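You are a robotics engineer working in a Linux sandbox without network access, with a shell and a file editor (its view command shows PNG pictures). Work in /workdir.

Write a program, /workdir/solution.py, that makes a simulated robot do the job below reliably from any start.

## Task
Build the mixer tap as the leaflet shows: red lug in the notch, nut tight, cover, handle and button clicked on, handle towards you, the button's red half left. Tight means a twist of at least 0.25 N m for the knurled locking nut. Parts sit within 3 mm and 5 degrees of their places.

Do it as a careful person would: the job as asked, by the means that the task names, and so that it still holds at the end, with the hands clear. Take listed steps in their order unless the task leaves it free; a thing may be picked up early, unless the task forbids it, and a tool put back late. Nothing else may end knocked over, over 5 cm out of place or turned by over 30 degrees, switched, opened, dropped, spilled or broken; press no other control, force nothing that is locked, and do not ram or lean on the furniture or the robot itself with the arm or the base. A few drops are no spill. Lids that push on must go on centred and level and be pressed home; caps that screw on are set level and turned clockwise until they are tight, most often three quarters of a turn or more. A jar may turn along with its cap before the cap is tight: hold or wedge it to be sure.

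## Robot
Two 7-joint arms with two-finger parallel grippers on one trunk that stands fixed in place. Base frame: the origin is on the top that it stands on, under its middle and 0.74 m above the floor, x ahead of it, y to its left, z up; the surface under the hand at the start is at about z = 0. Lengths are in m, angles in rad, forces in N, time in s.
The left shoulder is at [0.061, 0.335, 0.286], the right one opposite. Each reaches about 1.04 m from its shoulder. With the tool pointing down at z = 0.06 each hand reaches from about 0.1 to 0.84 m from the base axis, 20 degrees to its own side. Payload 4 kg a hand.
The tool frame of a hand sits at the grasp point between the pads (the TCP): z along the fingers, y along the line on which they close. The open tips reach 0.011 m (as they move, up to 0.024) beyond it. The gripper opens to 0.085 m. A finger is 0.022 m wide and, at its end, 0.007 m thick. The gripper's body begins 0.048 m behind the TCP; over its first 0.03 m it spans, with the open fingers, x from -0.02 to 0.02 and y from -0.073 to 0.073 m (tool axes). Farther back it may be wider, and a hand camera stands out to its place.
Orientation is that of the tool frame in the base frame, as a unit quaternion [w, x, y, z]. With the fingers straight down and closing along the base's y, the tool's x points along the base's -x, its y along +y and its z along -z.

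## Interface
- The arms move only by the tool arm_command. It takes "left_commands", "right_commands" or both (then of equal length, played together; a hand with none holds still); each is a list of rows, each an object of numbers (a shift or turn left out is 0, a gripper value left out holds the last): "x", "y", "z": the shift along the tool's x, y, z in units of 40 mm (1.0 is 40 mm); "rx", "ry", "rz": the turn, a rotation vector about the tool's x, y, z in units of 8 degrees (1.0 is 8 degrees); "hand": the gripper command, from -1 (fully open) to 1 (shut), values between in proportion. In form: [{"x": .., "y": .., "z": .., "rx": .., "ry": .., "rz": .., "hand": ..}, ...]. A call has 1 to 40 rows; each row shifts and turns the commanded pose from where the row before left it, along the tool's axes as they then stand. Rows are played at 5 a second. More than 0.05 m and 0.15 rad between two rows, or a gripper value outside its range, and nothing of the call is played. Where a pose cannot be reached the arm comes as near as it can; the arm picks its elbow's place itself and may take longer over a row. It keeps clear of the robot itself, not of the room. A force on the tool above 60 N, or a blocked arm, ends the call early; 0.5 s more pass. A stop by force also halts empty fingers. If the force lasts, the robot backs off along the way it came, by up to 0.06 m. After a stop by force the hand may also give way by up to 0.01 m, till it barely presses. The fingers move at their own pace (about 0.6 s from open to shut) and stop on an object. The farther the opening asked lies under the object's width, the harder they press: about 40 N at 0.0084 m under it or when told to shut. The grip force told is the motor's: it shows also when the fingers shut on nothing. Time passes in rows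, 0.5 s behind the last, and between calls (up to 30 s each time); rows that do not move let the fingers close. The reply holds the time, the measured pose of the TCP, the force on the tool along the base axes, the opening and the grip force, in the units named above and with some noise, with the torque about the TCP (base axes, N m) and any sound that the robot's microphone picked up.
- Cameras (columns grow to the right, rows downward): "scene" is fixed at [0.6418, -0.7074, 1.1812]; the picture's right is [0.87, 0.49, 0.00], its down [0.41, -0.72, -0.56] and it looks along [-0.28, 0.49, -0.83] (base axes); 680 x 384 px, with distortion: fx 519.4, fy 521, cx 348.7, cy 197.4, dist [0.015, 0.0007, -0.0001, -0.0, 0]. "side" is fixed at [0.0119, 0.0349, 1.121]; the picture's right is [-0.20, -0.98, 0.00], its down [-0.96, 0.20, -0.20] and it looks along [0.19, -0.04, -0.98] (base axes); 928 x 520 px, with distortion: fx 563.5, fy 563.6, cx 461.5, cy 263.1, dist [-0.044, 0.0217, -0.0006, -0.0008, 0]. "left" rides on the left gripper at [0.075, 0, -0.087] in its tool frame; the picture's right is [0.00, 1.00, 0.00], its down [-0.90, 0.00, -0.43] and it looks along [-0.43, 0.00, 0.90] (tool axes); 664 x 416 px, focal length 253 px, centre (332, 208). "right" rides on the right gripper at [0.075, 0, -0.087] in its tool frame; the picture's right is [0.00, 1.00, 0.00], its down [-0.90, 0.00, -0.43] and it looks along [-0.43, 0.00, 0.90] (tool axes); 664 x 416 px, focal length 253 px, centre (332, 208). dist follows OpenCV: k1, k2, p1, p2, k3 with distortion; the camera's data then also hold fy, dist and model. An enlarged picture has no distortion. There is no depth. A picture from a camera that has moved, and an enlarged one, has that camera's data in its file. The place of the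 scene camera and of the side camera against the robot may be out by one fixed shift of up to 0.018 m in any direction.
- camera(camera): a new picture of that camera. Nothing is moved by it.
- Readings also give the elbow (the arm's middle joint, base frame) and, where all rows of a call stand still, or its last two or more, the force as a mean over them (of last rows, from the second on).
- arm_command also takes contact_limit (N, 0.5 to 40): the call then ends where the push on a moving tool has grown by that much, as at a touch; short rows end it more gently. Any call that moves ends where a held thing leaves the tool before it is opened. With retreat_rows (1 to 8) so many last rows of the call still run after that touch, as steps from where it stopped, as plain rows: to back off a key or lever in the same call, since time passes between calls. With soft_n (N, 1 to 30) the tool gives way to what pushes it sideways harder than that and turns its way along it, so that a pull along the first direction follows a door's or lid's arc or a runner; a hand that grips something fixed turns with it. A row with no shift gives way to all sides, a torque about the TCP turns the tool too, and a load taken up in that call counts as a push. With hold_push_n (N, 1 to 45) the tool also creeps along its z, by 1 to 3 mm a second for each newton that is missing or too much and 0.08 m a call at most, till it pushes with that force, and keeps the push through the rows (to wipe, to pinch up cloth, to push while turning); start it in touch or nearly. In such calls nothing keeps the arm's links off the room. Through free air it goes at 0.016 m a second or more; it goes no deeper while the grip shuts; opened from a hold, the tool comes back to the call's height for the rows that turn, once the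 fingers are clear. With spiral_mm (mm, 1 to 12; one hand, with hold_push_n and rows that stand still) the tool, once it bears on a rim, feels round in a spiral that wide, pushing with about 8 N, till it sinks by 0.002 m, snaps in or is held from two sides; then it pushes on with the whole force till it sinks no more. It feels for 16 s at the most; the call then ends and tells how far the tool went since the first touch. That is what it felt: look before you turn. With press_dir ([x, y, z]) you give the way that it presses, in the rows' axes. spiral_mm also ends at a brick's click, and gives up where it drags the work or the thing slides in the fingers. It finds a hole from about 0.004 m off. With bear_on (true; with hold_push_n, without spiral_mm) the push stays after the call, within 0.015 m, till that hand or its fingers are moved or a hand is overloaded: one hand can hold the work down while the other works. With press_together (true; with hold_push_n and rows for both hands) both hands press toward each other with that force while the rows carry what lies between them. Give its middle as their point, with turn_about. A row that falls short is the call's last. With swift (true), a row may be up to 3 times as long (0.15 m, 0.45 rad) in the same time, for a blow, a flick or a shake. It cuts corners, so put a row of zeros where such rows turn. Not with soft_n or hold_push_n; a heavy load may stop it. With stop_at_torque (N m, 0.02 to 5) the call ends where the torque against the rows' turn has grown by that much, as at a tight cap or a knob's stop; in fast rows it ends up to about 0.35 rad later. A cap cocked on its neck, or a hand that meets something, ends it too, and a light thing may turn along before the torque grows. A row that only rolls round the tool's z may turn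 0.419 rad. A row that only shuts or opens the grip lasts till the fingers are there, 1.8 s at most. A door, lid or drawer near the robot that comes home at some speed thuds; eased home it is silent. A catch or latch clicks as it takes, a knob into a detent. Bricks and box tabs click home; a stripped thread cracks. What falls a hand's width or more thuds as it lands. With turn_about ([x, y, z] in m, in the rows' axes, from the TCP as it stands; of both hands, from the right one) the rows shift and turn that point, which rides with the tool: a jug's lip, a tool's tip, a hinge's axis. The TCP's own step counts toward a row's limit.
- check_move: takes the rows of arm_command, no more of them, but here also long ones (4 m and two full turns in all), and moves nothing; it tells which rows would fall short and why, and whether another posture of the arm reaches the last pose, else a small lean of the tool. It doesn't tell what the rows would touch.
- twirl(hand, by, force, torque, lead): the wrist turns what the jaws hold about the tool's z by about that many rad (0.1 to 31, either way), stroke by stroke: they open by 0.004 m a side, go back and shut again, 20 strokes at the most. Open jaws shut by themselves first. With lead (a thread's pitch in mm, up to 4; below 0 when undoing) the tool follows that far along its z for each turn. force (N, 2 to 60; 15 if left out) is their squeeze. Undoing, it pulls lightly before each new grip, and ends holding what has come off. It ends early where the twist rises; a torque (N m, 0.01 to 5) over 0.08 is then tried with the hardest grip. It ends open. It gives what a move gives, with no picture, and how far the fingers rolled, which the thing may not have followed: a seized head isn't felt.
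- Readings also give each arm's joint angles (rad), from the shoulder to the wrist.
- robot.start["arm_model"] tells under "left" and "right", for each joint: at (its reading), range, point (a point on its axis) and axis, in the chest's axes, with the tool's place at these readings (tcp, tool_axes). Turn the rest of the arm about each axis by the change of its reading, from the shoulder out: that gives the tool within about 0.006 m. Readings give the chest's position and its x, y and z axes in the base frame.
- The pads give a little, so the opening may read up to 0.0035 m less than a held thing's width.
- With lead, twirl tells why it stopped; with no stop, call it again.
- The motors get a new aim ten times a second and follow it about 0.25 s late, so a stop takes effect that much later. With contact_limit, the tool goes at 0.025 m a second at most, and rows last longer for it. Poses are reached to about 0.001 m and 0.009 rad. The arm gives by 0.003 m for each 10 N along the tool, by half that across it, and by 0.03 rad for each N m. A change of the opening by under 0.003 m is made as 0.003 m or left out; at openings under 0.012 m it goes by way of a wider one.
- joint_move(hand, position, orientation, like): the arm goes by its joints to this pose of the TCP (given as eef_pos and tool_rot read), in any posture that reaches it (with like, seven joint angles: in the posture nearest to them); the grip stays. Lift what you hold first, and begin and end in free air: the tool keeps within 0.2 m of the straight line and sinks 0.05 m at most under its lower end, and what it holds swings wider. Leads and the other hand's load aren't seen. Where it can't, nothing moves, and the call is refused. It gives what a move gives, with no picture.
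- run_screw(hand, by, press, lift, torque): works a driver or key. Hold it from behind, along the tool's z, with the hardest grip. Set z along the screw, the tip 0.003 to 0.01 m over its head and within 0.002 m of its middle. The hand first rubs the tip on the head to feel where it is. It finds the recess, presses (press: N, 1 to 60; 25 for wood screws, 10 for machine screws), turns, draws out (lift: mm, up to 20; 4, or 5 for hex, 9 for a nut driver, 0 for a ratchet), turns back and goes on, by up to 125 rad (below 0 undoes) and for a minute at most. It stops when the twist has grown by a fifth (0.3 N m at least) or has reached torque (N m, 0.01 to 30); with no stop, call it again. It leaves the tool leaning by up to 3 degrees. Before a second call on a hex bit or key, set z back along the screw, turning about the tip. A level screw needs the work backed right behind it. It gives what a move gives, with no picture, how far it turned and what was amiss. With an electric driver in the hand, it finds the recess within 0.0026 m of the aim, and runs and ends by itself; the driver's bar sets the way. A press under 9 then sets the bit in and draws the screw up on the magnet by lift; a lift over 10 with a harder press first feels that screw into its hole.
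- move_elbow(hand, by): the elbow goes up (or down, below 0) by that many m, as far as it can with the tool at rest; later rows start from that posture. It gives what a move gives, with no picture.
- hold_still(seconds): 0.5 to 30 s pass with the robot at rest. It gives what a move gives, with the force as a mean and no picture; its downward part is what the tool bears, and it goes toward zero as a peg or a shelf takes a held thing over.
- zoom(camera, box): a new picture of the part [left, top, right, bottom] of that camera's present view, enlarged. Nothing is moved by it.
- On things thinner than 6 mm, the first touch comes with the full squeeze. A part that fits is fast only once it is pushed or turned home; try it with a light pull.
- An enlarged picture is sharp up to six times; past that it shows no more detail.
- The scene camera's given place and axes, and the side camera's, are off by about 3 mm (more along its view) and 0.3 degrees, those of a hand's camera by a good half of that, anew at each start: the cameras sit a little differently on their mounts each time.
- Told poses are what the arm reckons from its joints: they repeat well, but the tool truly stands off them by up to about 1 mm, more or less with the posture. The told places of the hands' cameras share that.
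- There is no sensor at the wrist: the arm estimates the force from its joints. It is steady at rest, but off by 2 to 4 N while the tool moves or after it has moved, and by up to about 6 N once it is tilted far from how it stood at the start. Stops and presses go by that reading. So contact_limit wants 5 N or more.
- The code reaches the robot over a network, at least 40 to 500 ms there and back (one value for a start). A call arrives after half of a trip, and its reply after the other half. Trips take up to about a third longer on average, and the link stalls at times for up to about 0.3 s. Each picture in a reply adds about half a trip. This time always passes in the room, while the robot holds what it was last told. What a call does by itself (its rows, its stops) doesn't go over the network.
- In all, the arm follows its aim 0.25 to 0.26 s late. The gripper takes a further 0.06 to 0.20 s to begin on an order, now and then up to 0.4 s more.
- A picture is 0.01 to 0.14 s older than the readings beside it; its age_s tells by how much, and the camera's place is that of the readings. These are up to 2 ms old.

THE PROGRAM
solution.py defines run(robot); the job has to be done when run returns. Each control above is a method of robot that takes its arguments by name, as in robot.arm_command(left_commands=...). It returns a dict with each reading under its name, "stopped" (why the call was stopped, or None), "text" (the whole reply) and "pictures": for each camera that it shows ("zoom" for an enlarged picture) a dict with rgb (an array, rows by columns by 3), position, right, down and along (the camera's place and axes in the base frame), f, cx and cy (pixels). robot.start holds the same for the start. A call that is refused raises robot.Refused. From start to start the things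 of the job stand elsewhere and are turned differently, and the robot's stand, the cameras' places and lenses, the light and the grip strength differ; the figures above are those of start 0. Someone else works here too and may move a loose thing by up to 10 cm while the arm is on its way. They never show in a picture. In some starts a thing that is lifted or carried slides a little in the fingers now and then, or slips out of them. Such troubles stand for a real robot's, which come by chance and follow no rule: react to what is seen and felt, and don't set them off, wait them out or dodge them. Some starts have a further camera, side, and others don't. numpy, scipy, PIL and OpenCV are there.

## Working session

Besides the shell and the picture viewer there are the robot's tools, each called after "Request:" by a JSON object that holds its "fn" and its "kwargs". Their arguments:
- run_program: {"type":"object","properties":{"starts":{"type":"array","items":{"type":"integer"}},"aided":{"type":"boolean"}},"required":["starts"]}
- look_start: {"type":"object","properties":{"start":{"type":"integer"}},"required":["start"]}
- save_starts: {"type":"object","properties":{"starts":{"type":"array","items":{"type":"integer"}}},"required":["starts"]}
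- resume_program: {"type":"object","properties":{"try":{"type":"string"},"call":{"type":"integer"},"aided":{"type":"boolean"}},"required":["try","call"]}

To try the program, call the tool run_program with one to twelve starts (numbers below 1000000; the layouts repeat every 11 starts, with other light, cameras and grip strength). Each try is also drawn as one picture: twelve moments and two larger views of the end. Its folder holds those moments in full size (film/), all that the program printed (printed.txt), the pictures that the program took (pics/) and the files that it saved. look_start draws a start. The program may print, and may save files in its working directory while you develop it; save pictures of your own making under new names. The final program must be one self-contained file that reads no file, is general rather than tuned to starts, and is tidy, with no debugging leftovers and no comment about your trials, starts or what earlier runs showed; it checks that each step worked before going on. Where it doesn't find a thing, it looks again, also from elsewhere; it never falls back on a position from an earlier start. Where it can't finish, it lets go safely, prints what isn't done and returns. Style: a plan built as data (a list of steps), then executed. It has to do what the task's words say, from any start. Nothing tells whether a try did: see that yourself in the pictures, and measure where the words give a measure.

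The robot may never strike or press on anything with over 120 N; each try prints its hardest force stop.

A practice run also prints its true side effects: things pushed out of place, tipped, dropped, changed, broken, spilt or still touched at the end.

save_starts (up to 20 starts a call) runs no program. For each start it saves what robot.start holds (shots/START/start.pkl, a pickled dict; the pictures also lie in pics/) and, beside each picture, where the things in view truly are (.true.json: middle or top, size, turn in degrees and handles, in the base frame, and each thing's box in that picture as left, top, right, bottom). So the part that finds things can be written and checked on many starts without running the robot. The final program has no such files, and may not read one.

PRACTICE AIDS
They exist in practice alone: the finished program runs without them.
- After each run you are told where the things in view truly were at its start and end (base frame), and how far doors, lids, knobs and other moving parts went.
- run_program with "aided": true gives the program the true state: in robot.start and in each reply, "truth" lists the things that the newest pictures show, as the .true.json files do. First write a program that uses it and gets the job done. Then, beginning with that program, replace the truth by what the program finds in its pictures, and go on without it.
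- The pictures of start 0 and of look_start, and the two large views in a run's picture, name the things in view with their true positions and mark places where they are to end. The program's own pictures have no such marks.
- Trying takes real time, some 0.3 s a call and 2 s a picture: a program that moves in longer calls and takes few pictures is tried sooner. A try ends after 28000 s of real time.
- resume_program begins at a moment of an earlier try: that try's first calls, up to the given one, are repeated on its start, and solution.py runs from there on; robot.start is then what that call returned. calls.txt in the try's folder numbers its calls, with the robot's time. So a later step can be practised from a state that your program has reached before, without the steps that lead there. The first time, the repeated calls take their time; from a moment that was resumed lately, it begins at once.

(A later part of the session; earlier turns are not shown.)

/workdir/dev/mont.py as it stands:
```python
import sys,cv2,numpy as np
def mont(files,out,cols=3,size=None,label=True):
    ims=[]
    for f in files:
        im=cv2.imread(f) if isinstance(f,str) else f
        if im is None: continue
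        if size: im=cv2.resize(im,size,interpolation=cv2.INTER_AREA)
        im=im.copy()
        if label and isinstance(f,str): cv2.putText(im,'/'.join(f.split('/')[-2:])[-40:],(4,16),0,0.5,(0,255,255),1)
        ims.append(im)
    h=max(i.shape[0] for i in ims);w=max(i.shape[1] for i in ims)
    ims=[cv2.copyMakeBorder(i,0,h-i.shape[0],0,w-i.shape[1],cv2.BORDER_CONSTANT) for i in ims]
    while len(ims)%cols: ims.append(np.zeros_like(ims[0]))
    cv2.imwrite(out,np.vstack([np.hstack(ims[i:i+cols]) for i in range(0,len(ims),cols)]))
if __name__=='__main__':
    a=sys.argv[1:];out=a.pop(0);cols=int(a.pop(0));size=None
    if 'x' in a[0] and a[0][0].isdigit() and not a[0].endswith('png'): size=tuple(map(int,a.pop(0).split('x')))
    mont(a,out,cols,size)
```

```bash
cd /workdir; for s in 32 34 35; do echo "#### $s"; sed -n '/=== 2/,$p' runs/033_start$s/log.txt | cut -c1-220 | head -48; done
```

```text
#### 32
=== 2 gasket on the body (call 79, t 100, real 93)
   #81 t103 l joint0  p[272.4 574.1 289.6] F[-0.5  0.8  0.5] w85.2 
  take left cost 1.38 yaw 120 lean 0 swivel 0.00
   #83 t104 l arm_c1 [0.6] p[272.7 573.6 289.7] F[-0.4  1.   0.6] w17.2 
   #84 t106 l arm_c6  p[272.3 573.8 107.9] F[-0.4  0.   0.1] w17.2 
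    f011_lying_gasket q 0.00 xyz [254.84 557.79   0.06] head -60.0 z [-0.  0.] | d [ 2.6 -4.3  0.2] 0.0deg
    f012_lying_gasket q 0.89 xyz [253.66 561.73  13.79] head 120.0 z [-0. -0.] | d [ 1.4 -0.4 -0.1] 180.0deg
   #86 t108 l arm_c4  p[273.6 573.1  46.2] F[-0.7  0.4  1.6] w17.2 
    f013_still_gasket q 0.78 d [-0.1  0.  -0.6]
   #88 t110 l arm_c6 {'contact_limit': 6} p[274.3 573.5  38.1] F[-0.6  1.1  2.6] w17.2 stopped in row 6 (left hand): TOUCH
   #89 t112 l arm_c1 [1.0] p[274.3 573.6  38.4] F[-1.1  1.6  2.4] w8.8 
   #90 t113 l arm_c5  p[273.9 573.3  73.3] F[-0.4  0.7 -0.5] w8.8 
   #91 t116 l arm_c9  p[272.7 572.8 290.3] F[-0.5  0.7 -0.2] w8.8 
   #92 t117 r arm_c2  p[253.5 194.7 290. ] F[-0.6  2.1 -1.4] w85.2 
   #93 t120 r joint0  p[ 290.1 -137.8  369.7] F[ 1.1  2.3 -0.4] w85.2 
   #95 t124 l joint0  p[274.3 188.  289.6] F[0.9 1.8 0.1] w8.8 
  take left cost 0.99 yaw 62 lean 0 swivel 0.00
   #97 t126 l arm_c6  p[275.  187.7 159. ] F[-0.4  1.   0.3] w8.8 
    f014_gripped_gasket q 0.67 xyz [253.21 198.03 134.28] head -117.8 z [ 0.  -0.1] | d [-0.7 -0.9 -0.1] 0.1deg
   #99 t128 l arm_c1  p[275.8 187.7 149.2] F[0.7 1.  1.8] w0.0 stopped in row 1 (left hand): the held thing left the tool; the commanded pose is now the measured one
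!! gasket on the body: the part slipped out of the fingers
   #100 t129 l arm_c1 [0.6] p[276.3 186.6 150.2] F[ 1.  -1.6  3.1] w17.2 
   #101 t130 l arm_c1  p[275.1 187.4 168.3] F[-0.6  1.1 -0.8] w16.8 
   #102 t131 l arm_c1 [-1.0] p[275.4 187.1 168.1] F[-0.8  1.4 -0.6] w85.2 
    f015_seated_gasket q 0.27 xyz [253.   200.11 103.1 ] head -178.3 z [ 6.5 -6.3] | d [-0.7  0.7 73.2] 9.1deg
   #104 t134 l arm_c5  p[275.2 188.4 289.8] F[-0.8  0.8 -1.1] w85.2 
   #106 t138 l joint0  p[253.7 199.7 289.8] F[0.2 1.  0.6] w85.2 
  take left cost 0.62 yaw 120 lean 0 swivel 0.00
   #108 t139 l arm_c1 [-1.0] p[253.8 199.6 289.8] F[0.2 0.9 0.6] w85.2 
   #109 t140 l arm_c3  p[253.1 199.2 198.7] F[0.  0.9 1.8] w85.2 
   #110 t141 l arm_c1  p[253.7 199.6 178.8] F[-0.5  0.5  0.1] w85.2 
    f016_seated_gasket q 0.31 xyz [255.76 198.53 106.28] head 179.6 z [23.1 13.1] | d [ 2.  -0.9 76.4] 27.6deg
   #112 t143 l arm_c5  p[254.2 199.6 289.7] F[-0.6  0.3 -0.7] w85.2 
   #114 t147 l joint0  p[253.9 199.5 289.8] F[-0.8  0.6  0.5] w85.2 
  take left cost 0.62 yaw 60 lean 0 swivel 0.00
   #116 t148 l arm_c1 [-1.0] p[253.9 199.5 289.8] F[-0.9  0.5  0.6] w85.2 
   #117 t150 l arm_c3  p[253.7 199.4 198.5] F[-0.7 -1.   1.7] w85.2 
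   #118 t150 l arm_c1  p[253.6 199.4 178.5] F[-0.1  1.4  1.3] w85.2 
    f017_seated_gasket q 0.30 xyz [254.48 199.65 102.69] head -178.1 z [-6.8 -6.1] | d [ 0.7  0.3 72.8] 9.2deg
!! gasket on the body: the gasket isn't to be seen on the tap
   #120 t153 l arm_c5  p[253.  199.4 290. ] F[ 0.1  0.9 -0.1] w85.2 
   #122 t155 l joint0  p[255.6 199.1 360.4] F[-0.5  0.2 -0.2] w85.2 
  take left cost 0.04 yaw 38 lean 0 swivel 0.00
   #132 t171 l joint0  p[255.  198.9 359.7] F[-0.2  0.6  0.7] w85.2 
  take left cost 0.19 yaw -142 lean 0 swivel 0.00
   #142 t180 l joint0  p[269.9 260.1 360.2] F[-1.2 -0.9  0.5] w85.2 
  take left cost 0.21 yaw 180 lean 0 swivel 0.45
   #152 t195 l joint0  p[270.1 259.9 360.4] F[-0.7  0.5  1. ] w85.2 
#### 34
=== 2 gasket on the body (call 69, t 105, real 85)
   #70 t107 r arm_c2  p[206.1 -49.8 290.3] F[ 1.2 -0.8 -1.7] w85.3 
   #71 t114 l joint0  p[174.8 529.2 370.3] F[ 0.5 -0.7 -0.2] w85.3 
   #73 t119 r joint0  p[183.3 300.6 290.1] F[-0.7 -0.7 -1.9] w85.3 
    CHECK right hand would fall short: row 2, 3, 4 (row 2: the arm would meet the other arm; short by 0.183 m and 0.0 rad; another posture of the arm reaches the last pose)
   #75 t121 l joint0  p[175.  529.1 370.4] F[ 0.3 -0.6 -0.3] w85.3 
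   #77 t122 l joint0  p[175.  529.1 370.4] F[ 0.6 -0.5 -0.2] w85.3 
   #79 t125 r joint0  p[182.8 300.1 289.8] F[ 0.6 -0.6 -3.1] w85.3 
    CHECK right hand would fall short: row 2, 3, 4 (row 2: the arm would meet the other arm; short by 0.183 m and 0.0 rad; another posture of the arm reaches the last pose)
   #81 t126 l joint0  p[175.  529.1 370.4] F[ 0.4 -0.4 -0.1] w85.3 
   #83 t130 r joint0  p[180.1 301.6 290.1] F[ 1.  -0.4 -0.9] w85.3 
    CHECK right hand would fall short: row 2, 3, 4 (row 2: the arm would meet the other arm; short by 0.175 m and 0.0 rad; another posture of the arm reaches the last pose)
   #85 t132 l joint0  p[175.  529.1 370.4] F[ 0.6 -0.5 -0.2] w85.3 
   #87 t134 r joint0  p[189.6 321.1 290. ] F[ 0.7 -1.8 -3.8] w85.3 
    CHECK right hand would fall short: row 2, 3, 4 (row 2: the arm would meet the other arm; short by 0.171 m and 0.0 rad; another posture of the arm reaches the last pose)
   #90 t137 r joint0  p[191.8 327.6 290.3] F[-0.8 -1.2 -2.2] w85.3 
    CHECK right hand would fall short: row 4 (row 4: the arm would meet the other arm; short by 0.089 m and 0.0 rad; another posture of the arm reaches the last pose)
   #92 t139 l joint0  p[175.  529.1 370.4] F[ 0.4 -0.4  0.1] w85.3 
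   #94 t142 r joint0  p[187.2 315.1 289.7] F[ 0.2 -2.8 -1.5] w85.3 
    CHECK right hand would fall short: row 2, 3, 4 (row 2: the arm would meet the other arm; short by 0.181 m and 0.0 rad; another posture of the arm reaches the last pose)
    REFUSED joint_move it found no way there; nothing moved
    REFUSED joint_move it found no way there; nothing moved
    REFUSED joint_move it found no way there; nothing moved
    REFUSED joint_move it found no way there; nothing moved
   #100 t145 l joint0  p[175.  529.1 370.4] F[ 0.5 -0.6  0. ] w85.3 
   #102 t149 r joint0  p[177.  260.6 290.4] F[ 0.8 -0.2 -2.1] w85.3 
    CHECK right hand would fall short: row 2, 3, 4 (row 2: the arm would meet the other arm; short by 0.187 m and 0.0 rad; another posture of the arm reaches the last pose)
   #105 t152 r joint0  p[176.9 264.2 289.5] F[ 1.1 -1.2 -1.8] w85.3 
    CHECK right hand would fall short: row 2, 3, 4 (row 2: the arm would meet the other arm; short by 0.177 m and 0.0 rad; another posture of the arm reaches the last pose)
   #107 t156 l joint0  p[175.1 529.  370.1] F[-1.  -0.8  0.4] w85.3 
   #109 t158 r joint0  p[180.8 301.3 289.5] F[-0.2 -0.9 -1.9] w85.3 
  take right cost 4.06 yaw 51 lean 0 swivel -0.00
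   #111 t160 r arm_c1 [0.6] p[181.  300.9 289.9] F[-0.4  0.2 -2.5] w16.9 
   #112 t162 r arm_c6  p[183.9 315.8 108.5] F[-0.7 -0.7 -1.5] w16.9 
    f011_lying_gasket q 0.00 xyz [164.32 328.16   0.15] head 96.0 z [-0.  0.] | d [-1.5 -1.6  0.2] 0.0deg
    f012_lying_gasket q 0.90 xyz [167.49 330.45  14.07] head -84.0 z [ 0. -0.] | d [1.6 0.7 0.1] 180.0deg
   #114 t164 r arm_c4  p[185.3 316.   46.6] F[-1.1 -0.1 -1. ] w16.9 
    f013_still_gasket q 0.78 d [ 0.2 -0.1 -0.1]
   #116 t168 r arm_c6 {'contact_limit': 6} p[185.5 316.6  38.5] F[-1.4 -0.8  0.6] w16.9 stopped in row 6 (right hand): TOUCH
   #117 t169 r arm_c1 [1.0] p[185.6 316.5  38.6] F[-0.9 -0.4  0.3] w8.6 
   #118 t171 r arm_c5  p[185.5 315.9  74.2] F[-0.7 -1.2 -4.9] w8.6 
   #119 t174 r arm_c9  p[181.8 301.5 290.2] F[-0.1 -0.8 -1.9] w8.6 
   #121 t180 r joint0  p[224.4 -38.8 290. ] F[-0.4 -0.4 -2.1] w8.6 
  take right cost 0.09 yaw 120 lean 0 swivel -0.00
   #123 t182 r arm_c6  p[225.  -38.2 159.5] F[ 0.3 -0.3 -1.2] w8.6 
    f014_gripped_gasket q 0.72 xyz [204.84 -50.66 136.01] head 165.1 z [ 0.1 -0.1] | d [-0.7 -0.6  1.1] 0.2deg
   #125 t184 r arm_c1  p[225.2 -37.6 146.3] F[-1.9 -1.2 -2.8] w8.6 
   #126 t187 r arm_c8 {'contact_limit': 6} p[225.5 -37.8 142.5] F[ 0.  -2.  -1.3] w8.6 stopped in row 8 (right hand): TOUCH
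#### 35
=== 2 gasket on the body (call 69, t 96, real 84)
   #70 t98 r arm_c2  p[254.5  -0.4 290. ] F[-1.  -0.8 -1.1] w85.2 
   #71 t106 l joint0  p[175.1 528.9 370. ] F[-1.9 -0.9  0.4] w85.2 
   #73 t113 r joint0  p[242.4 286.2 289.3] F[0.3 0.6 0. ] w85.2 
  take right cost 0.83 yaw 102 lean 0 swivel -0.00
   #75 t114 r arm_c1 [0.6] p[242.5 286.1 289.7] F[0.5 0.4 0. ] w16.8 
   #76 t117 r arm_c6  p[259.9 343.6 107.7] F[ 1.   0.  -1.2] w16.8 
    f011_lying_gasket q 0.00 xyz [237.54 336.89   0.05] head 87.0 z [-0.  0.] | d [ 0.4 -1.9  0.2] 0.0deg
    f012_lying_gasket q 0.82 xyz [238.38 340.65  13.63] head 84.0 z [0. 0.] | d [ 1.3  1.9 -0.2] 3.0deg
   #78 t119 r arm_c4  p[261.4 344.8  46.2] F[0.3 0.1 0.1] w16.8 
    f013_still_gasket q 0.73 d [ 0.  -0.3 -0.3]
   #80 t121 r arm_c6 {'contact_limit': 6} p[261.5 344.7  38.2] F[ 0.7 -1.7  4.2] w17.2 
   #81 t123 r arm_c1 [1.0] p[261.2 345.2  38.2] F[ 1.1 -1.4  5.5] w9.2 
   #82 t124 r arm_c5  p[261.4 344.4  68.9] F[ 0.8 -0.6 -0.6] w9.2 
   #83 t127 r arm_c10  p[243.7 286.  289.7] F[ 0.5  0.2 -0.2] w9.2 
   #85 t131 r joint0  p[286.5 113.3 313.6] F[0.4 0.3 0.2] w0.0 heard: thud, thud stopped (right hand): the held thing left the tool; the commanded pose is now the measured one
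!! gasket on the body: the part slipped out of the fingers
   #86 t132 r arm_c1 [0.6] p[285.9 114.6 313.5] F[ 0.8 -0.1 -1.2] w16.8 
   #88 t134 r joint0  p[268.2 130.3 360.5] F[ 0.5  0.4 -1.4] w16.8 
  take right cost 0.03 yaw 26 lean 0 swivel -0.00
   #90 t136 r arm_c1 [-1.0] p[268.3 130.2 359.6] F[ 0.6  0.1 -1.3] w85.2 
  search: xyz [254.56  -0.28  -0.2 ] head 179.9 z [0. 0.] 
      gasket 0 xyz [326.37  88.31  -0.02] head -0.0 z [-0. -0.]
      plinth ring 0 xyz [321.14 291.99  -0.04] head 0.0 z [0. 0.]
      slide ring 14 xyz [232.68 254.74  14.02] head -93.0 z [ 0. -0.]
      spout 5.4 xyz [ 185.1  -206.53    5.4 ] head 166.6 z [-11.9   2.5]
      slide ring 14 xyz [227.16 168.85  14.05] head 90.0 z [ 0. -0.]
      cartridge 0 xyz [136.63 -12.44   0.02] head -159.4 z [ 0. -0.]
      nut 0 xyz [ 12.9  150.65  -0.04] head 0.0 z [-0. -0.]
      dome cover 0 xyz [ 328.66 -289.17    0.04] head 0.0 z [0. 0.]
      handle 0 xyz [ 302.86 -182.2     0.02] head 7.1 z [-0.  0.]
      button 0 xyz [ 399.81 -307.98   -0.01] head -13.4 z [-0.  0.]
   #98 t146 r joint0  p[ 289.4 -137.5  370.3] F[ 0.9 -0.3 -1.6] w85.2 
   #100 t152 l joint0  p[349.2  88.  290. ] F[-0.3  0.1  0.9] w85.2 
  take left cost 0.32 yaw 90 lean 0 swivel 0.00
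   #102 t154 l arm_c1 [0.6] p[349.3  88.3 290. ] F[-0.3 -0.2  1. ] w17.2 
   #103 t156 l arm_c6  p[349.5  88.3  94.3] F[-0.5  0.4  2.4] w17.2 
    f014_lying_gasket q 0.28 xyz [323.81  88.2   -0.11] head -0.0 z [-0.  0.] | d [-2.6 -0.1 -0.1] 0.0deg
    f015_lying_gasket q 0.00 xyz [325.92  91.76  13.83] head -90.0 z [0. 0.] | d [-0.4  3.5 -0.1] 90.0deg
   #105 t159 l arm_c8  p[349.6  88.5 290.1] F[ 0.2 -0.4  0.5] w17.2 
   #106 t162 l joint0  p[ 89.4 163.  369.9] F[-0.3  0.5  0. ] w17.2 
   #108 t164 r joint0  p[325.8  89.1 359.9] F[ 0.9  0.4 -1.4] w85.2 
  take right cost 0.11 yaw 15 lean 0 swivel -0.00
  search: xyz [254.56  -0.28  -0.2 ] head 179.9 z [0. 0.] 
      gasket 0 xyz [323.69  89.25  -0.02] head 0.0 z [-0. -0.]
      plinth ring 0 xyz [321.03 291.9   -0.02] head 0.0 z [-0.  0.]
      slide ring 14 xyz [232.31 254.97  13.99] head 87.0 z [-0.  0.]
      spout 5.4 xyz [ 185.1  -206.53    5.4 ] head 166.6 z [-11.9   2.5]
```

```bash
cd /workdir; sed -n '/=== 2/,$p' runs/033_start34/log.txt | cut -c1-220 | sed -n 48,100p; python3 dev/mont.py my/m.png 3 runs/033_start32/f01[4-7]*.jpg runs/033_start34/f01[4-8]*.jpg runs/033_start35/f014*.jpg runs/033_start35/f016*.jpg runs/033_start35/f018*.jpg
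```

```text
   #126 t187 r arm_c8 {'contact_limit': 6} p[225.5 -37.8 142.5] F[ 0.  -2.  -1.3] w8.6 stopped in row 8 (right hand): TOUCH
  lower to 115.5 -> 119.0
   #127 t188 r arm_c1 [0.6] p[225.5 -37.8 142.5] F[ 0.  -1.9 -1.8] w16.9 
   #128 t190 r arm_c2  p[225.5 -37.6 167.9] F[ 0.7 -2.7 -3.3] w16.9 
   #129 t191 r arm_c1 [-1.0] p[225.4 -37.5 167.8] F[ 0.7 -2.7 -3.4] w85.3 
    f015_seated_gasket q 0.89 xyz [204.53 -50.05 109.99] head 179.8 z [-24.3   0.4] | d [-0.5  0.1 80. ] 25.1deg
  inspect gasket 80.0 mm -0.0 deg
   #131 t195 r arm_c5  p[225.  -38.2 290.3] F[ 0.1 -1.9 -2.7] w85.3 
   #133 t198 r joint0  p[205.  -50.5 289.8] F[ 0.5 -0.9 -2.1] w85.3 
  take right cost 0.04 yaw 89 lean 0 swivel -0.00
   #135 t200 r arm_c1 [1.0] p[205.1 -50.4 289.6] F[ 0.5 -1.  -2. ] w0.0 
   #136 t202 r arm_c4  p[204.8 -50.3 163.3] F[-0.2 -1.2 -1.4] w0.0 
   #137 t203 r arm_c1  p[205.2 -50.2 142.7] F[-1.3  0.3 -1.8] w0.0 
   #138 t205 r arm_c1 [0.39] p[204.  -50.3 142.6] F[-4.4  0.5 -3.1] w25.9 
   #139 t206 r arm_c1  p[205.5 -50.3 168.4] F[-0.5 -1.2 -2.7] w25.9 
   #140 t207 r arm_c1 [-1.0] p[205.2 -50.2 168. ] F[-0.6 -1.3 -3. ] w85.3 
    f016_seated_gasket q 0.70 xyz [204.57 -52.55 107.35] head -178.1 z [-27.9   6.8] | d [-0.5 -2.4 77.4] 30.1deg
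  inspect gasket 77.4 mm 0.0 deg
   #142 t211 r arm_c5  p[205.3 -50.5 290.3] F[ 0.1 -1.8 -2.5] w85.3 
   #144 t213 r joint0  p[205.3 -50.4 289.9] F[-0.1 -1.5 -2.1] w85.3 
  take right cost 0.03 yaw 90 lean 0 swivel -0.00
   #146 t215 r arm_c1 [-0.06] p[205.3 -50.4 289.9] F[-0.1 -1.5 -2.2] w45.4 
   #147 t216 r arm_c4  p[204.8 -50.3 172.1] F[-1.4 -2.7 -1.9] w45.4 
   #148 t217 r arm_c1  p[204.9 -50.4 152.4] F[-1.1  0.  -2.1] w45.4 
   #149 t226 r arm_c40 {'contact_limit': 15} p[203.8 -50.1  89. ] F[-4.1 -0.2 -0.9] w46.1 
   #150 t228 r arm_c4  p[205.1 -50.3 167.3] F[ 0.5  0.  -2. ] w45.4 
   #151 t230 r arm_c1 [-1.0] p[204.8 -50.2 166.9] F[ 0.2 -0.3 -2.2] w85.3 
    f017_seated_gasket q 0.24 xyz [203.85 -52.11 109.27] head -179.7 z [  4.3 -17.5] | d [-1.2 -1.9 79.3] 18.3deg
   #153 t233 r arm_c5  p[205.3 -50.4 289.3] F[ 0.   0.  -2.9] w85.3 
   #155 t238 r joint0  p[204.8 -49.9 290. ] F[-0.2 -0.4 -0.3] w85.3 
  take right cost 0.06 yaw 30 lean 0 swivel -0.00
   #157 t239 r arm_c1 [-1.0] p[204.8 -49.9 290. ] F[-0.1 -0.5 -0.3] w85.3 
   #158 t240 r arm_c3  p[204.5 -50.  199.1] F[-0.2 -1.9  0.2] w85.3 
   #159 t242 r arm_c1  p[205.2 -50.  179.5] F[-0.3  0.2 -0.1] w85.3 
    f018_seated_gasket q 0.24 xyz [205.58 -51.76 108.9 ] head 178.1 z [-23.7  -6. ] | d [ 0.5 -1.6 78.9] 25.2deg
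   #161 t245 r arm_c5  p[204.8 -50.5 290.6] F[ 1.1 -1.5 -1.9] w85.3 
   #163 t250 r joint0  p[204.8 -50.1 289.8] F[ 1.2 -1.3 -2.4] w85.3 
  take right cost 0.06 yaw 90 lean 0 swivel -0.00
   #165 t251 r arm_c1 [-1.0] p[204.7 -50.1 289.8] F[ 1.2 -1.2 -2.3] w85.3 
   #166 t252 r arm_c3  p[204.5 -50.4 199.2] F[ 1.1 -0.2 -1.3] w85.3 
   #167 t254 r arm_c1  p[205.  -50.  179.2] F[ 1.6 -1.  -0.5] w85.3 
    f019_seated_gasket q 0.28 xyz [204.22 -50.36  63.48] head 179.4 z [6.9 7.4] | d [-0.8 -0.2 33.5] 10.2deg
!! gasket on the body: the gasket isn't to be seen on the tap
   #169 t257 r arm_c5  p[204.8 -50.7 290.6] F[-0.7 -1.  -2.5] w85.3 
   #170 t261 r joint0  p[ 360.5 -330.3  369.7] F[-0.3 -0.9 -3.1] w85.3 
   #172 t267 l joint0  p[204.5 -49.4 359.8] F[-0.1 -0.2 -0.2] w85.3 
  take left cost 0.10 yaw -14 lean 0 swivel 0.00
   #181 t278 l joint0  p[190.5 220.8 369.8] F[ 1.7  0.4 -0.2] w85.3 
   #183 t285 r joint0  p[205.3 -49.5 360. ] F[ 1.4 -1.1 -2.9] w85.3 
  take right cost 0.11 yaw 166 lean 0 swivel -0.00
   #193 t297 r joint0  p[ 249.9 -140.2  359.9] F[ 0.1  0.4 -1.9] w85.3 
  take right cost 0.03 yaw 180 lean 0 swivel -0.00
   #202 t309 r joint0  p[ 342.2 -432.7  369.6] F[-0.9 -0.3 -2.4] w85.3 
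```

View /workdir/my/m.png

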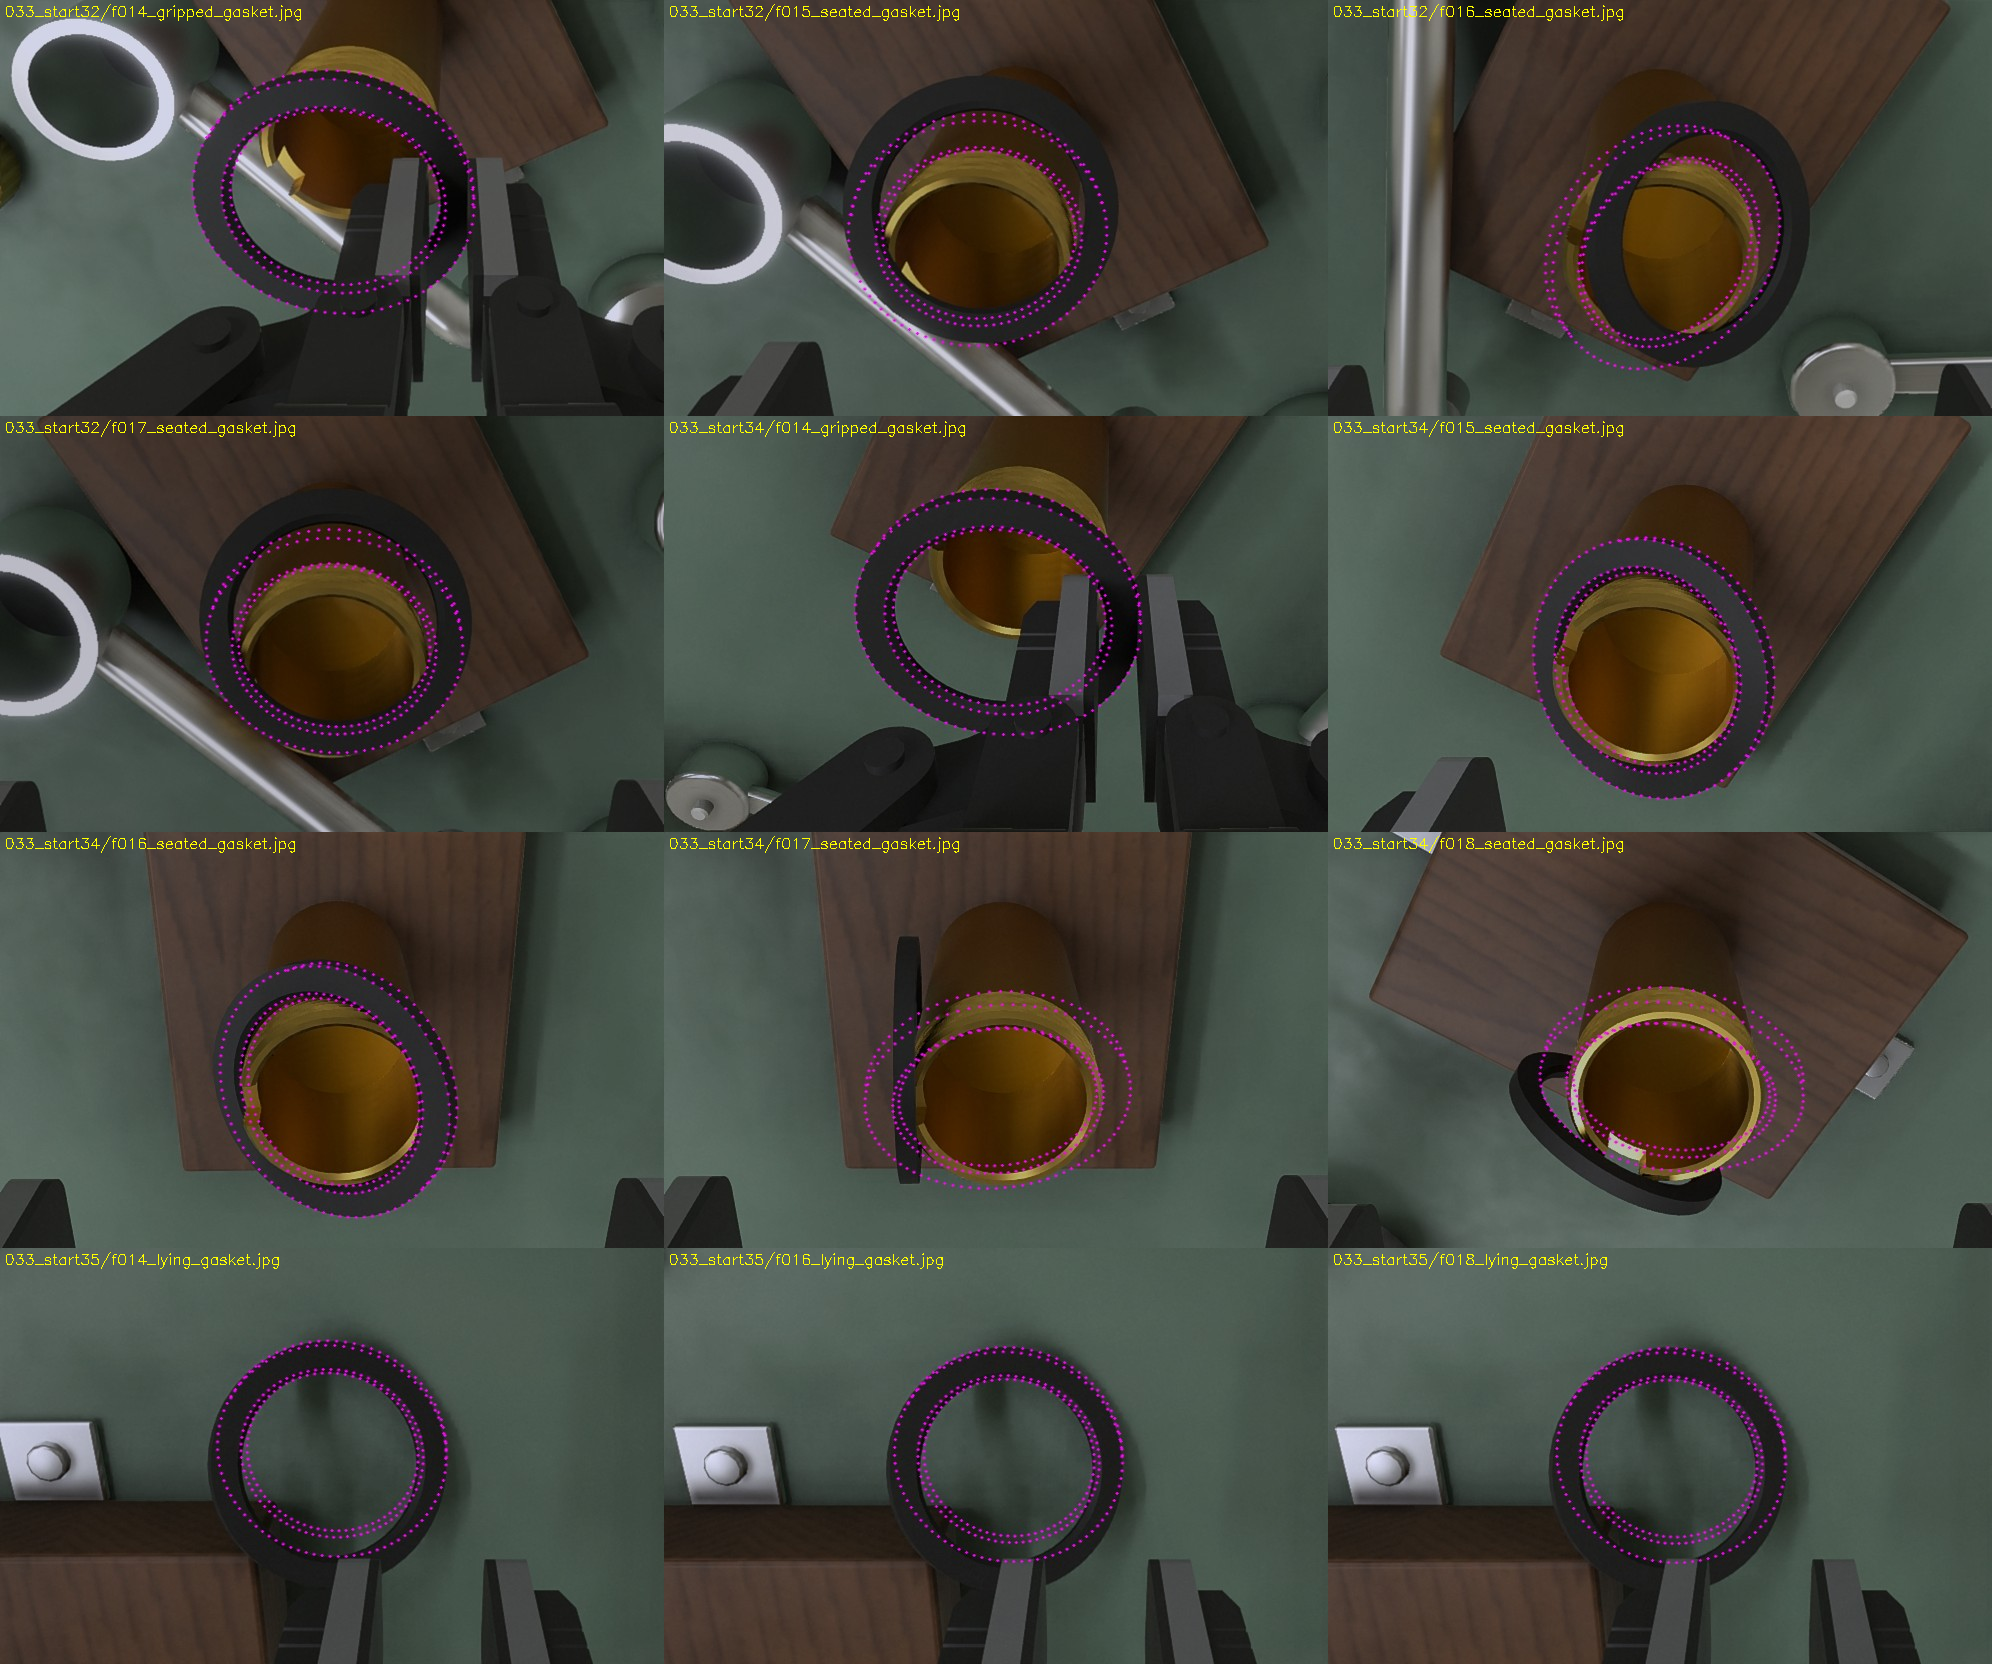

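```bash
cd /workdir; ls runs | head -40; grep -n -i "gasket" dev/x*.py dev/y*.py dev/e*.py | head -40
```

```text
002_start11
003_start11
004_start0
005_start0
006_start0
007_start0
008_start0
009_start0
010_start0
011_start0
012_start7
013_start0
013_start1
013_start10
013_start2
013_start3
013_start4
013_start5
013_start6
013_start8
013_start9
014_start1
015_start1
016_start0
017_start0
018_start0
019_start0
020_start0
021_start3
022_start3
023_start3
024_start3
025_start1
025_start2
025_start4
025_start5
026_start2
027_start0
027_start10
027_start2
dev/x1.py:9:    for name,p,w,h,tipz,seat,yaw in (('gasket',[0.3,0.277,0.014],0.056,0.004,-0.004,0.030,77),('plinth',[0.454,0.182,0],0.058,0.013,0.002,0.034,180),('slide',[0.281,0.193,0.014],0.052,0.0045,-0.004,0.047,77)):
dev/x2.py:27:    v=a.zoom(P[:3,3]+[0,0,.004],0.04);P,q=fit(v,SH['gasket'],P);print(ps(P),q)
dev/x2.py:33:        show(a.zoom(P[:3,3]+[0,0,.004],0.04),[(SH['gasket'],P)],f'ga{w}')
dev/x2.py:34:    a.set_opening(0.07);show(a.zoom(P[:3,3]+[0,0,.004],0.04),[(SH['gasket'],P)],f'ga_open')
dev/x3.py:32:    def gasket():
dev/x3.py:33:        H=pick(L,'gasket',frame([0.3,0.277,0.014]),77*DEG,0.010,0.0005,0.012,0.023)
dev/x3.py:34:        tool,Hh=bring(L,'gasket',H,0.118,90);down(L,tool,Hh,0.1165);keep(L.zoom(g+[0,0,.118],.04),'gasket_on')
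dev/x3.py:35:        L.set_opening(0.018);keep(L.zoom(g+[0,0,.118],.04),'gasket_free');leave(L,'gasket',0.004,0.03,0.004)
dev/x3.py:71:    for i,f in enumerate((gasket,plinth,slide1,spout,slide2,cart,nut,dome,handle,button)):
dev/x4.py:9:        v=a.zoom(P[:3,3]+[0,0,.004],0.05);P,q=fit(v,SH['gasket'],P,reach=.015,depth=0,doubt=(.005,.005,.0005,1e-5,1e-5,1e-6));print(mode,w,ps(P),q)
dev/x4.py:16:            keep(a.zoom(P[:3,3]+[0,0,.024],0.04),f'g{k}_{j}');r=a.call('camera',camera='scene');print(F(a),tr(r,'gasket'));a.call('hold_still',seconds=5)
dev/xlib.py:4: gasket=Outline(circles=((28,4,ALL),(22.3,4,ALL),(21.05,2.8,ALL),(28,0,NEAR))),
dev/e2.py:29:    look(robot,L,[0.3,0.277,0.016],'gasket_side',yaw=1.57,pitch=-0.7,dist=0.2,half=0.03,ax=-0.3)
dev/e3.py:18:    for name,P in (('slide',[0.262,0.109,0.018]),('plinth',[0.454,0.182,0.013]),('gasket',[0.3,0.277,0.018]),('nut',[0.179,0.221,0.015])):
dev/explore1.py:50:    look(L,[0.3,0.277,0.016],'gasket',dist=0.17,half=0.035)
```

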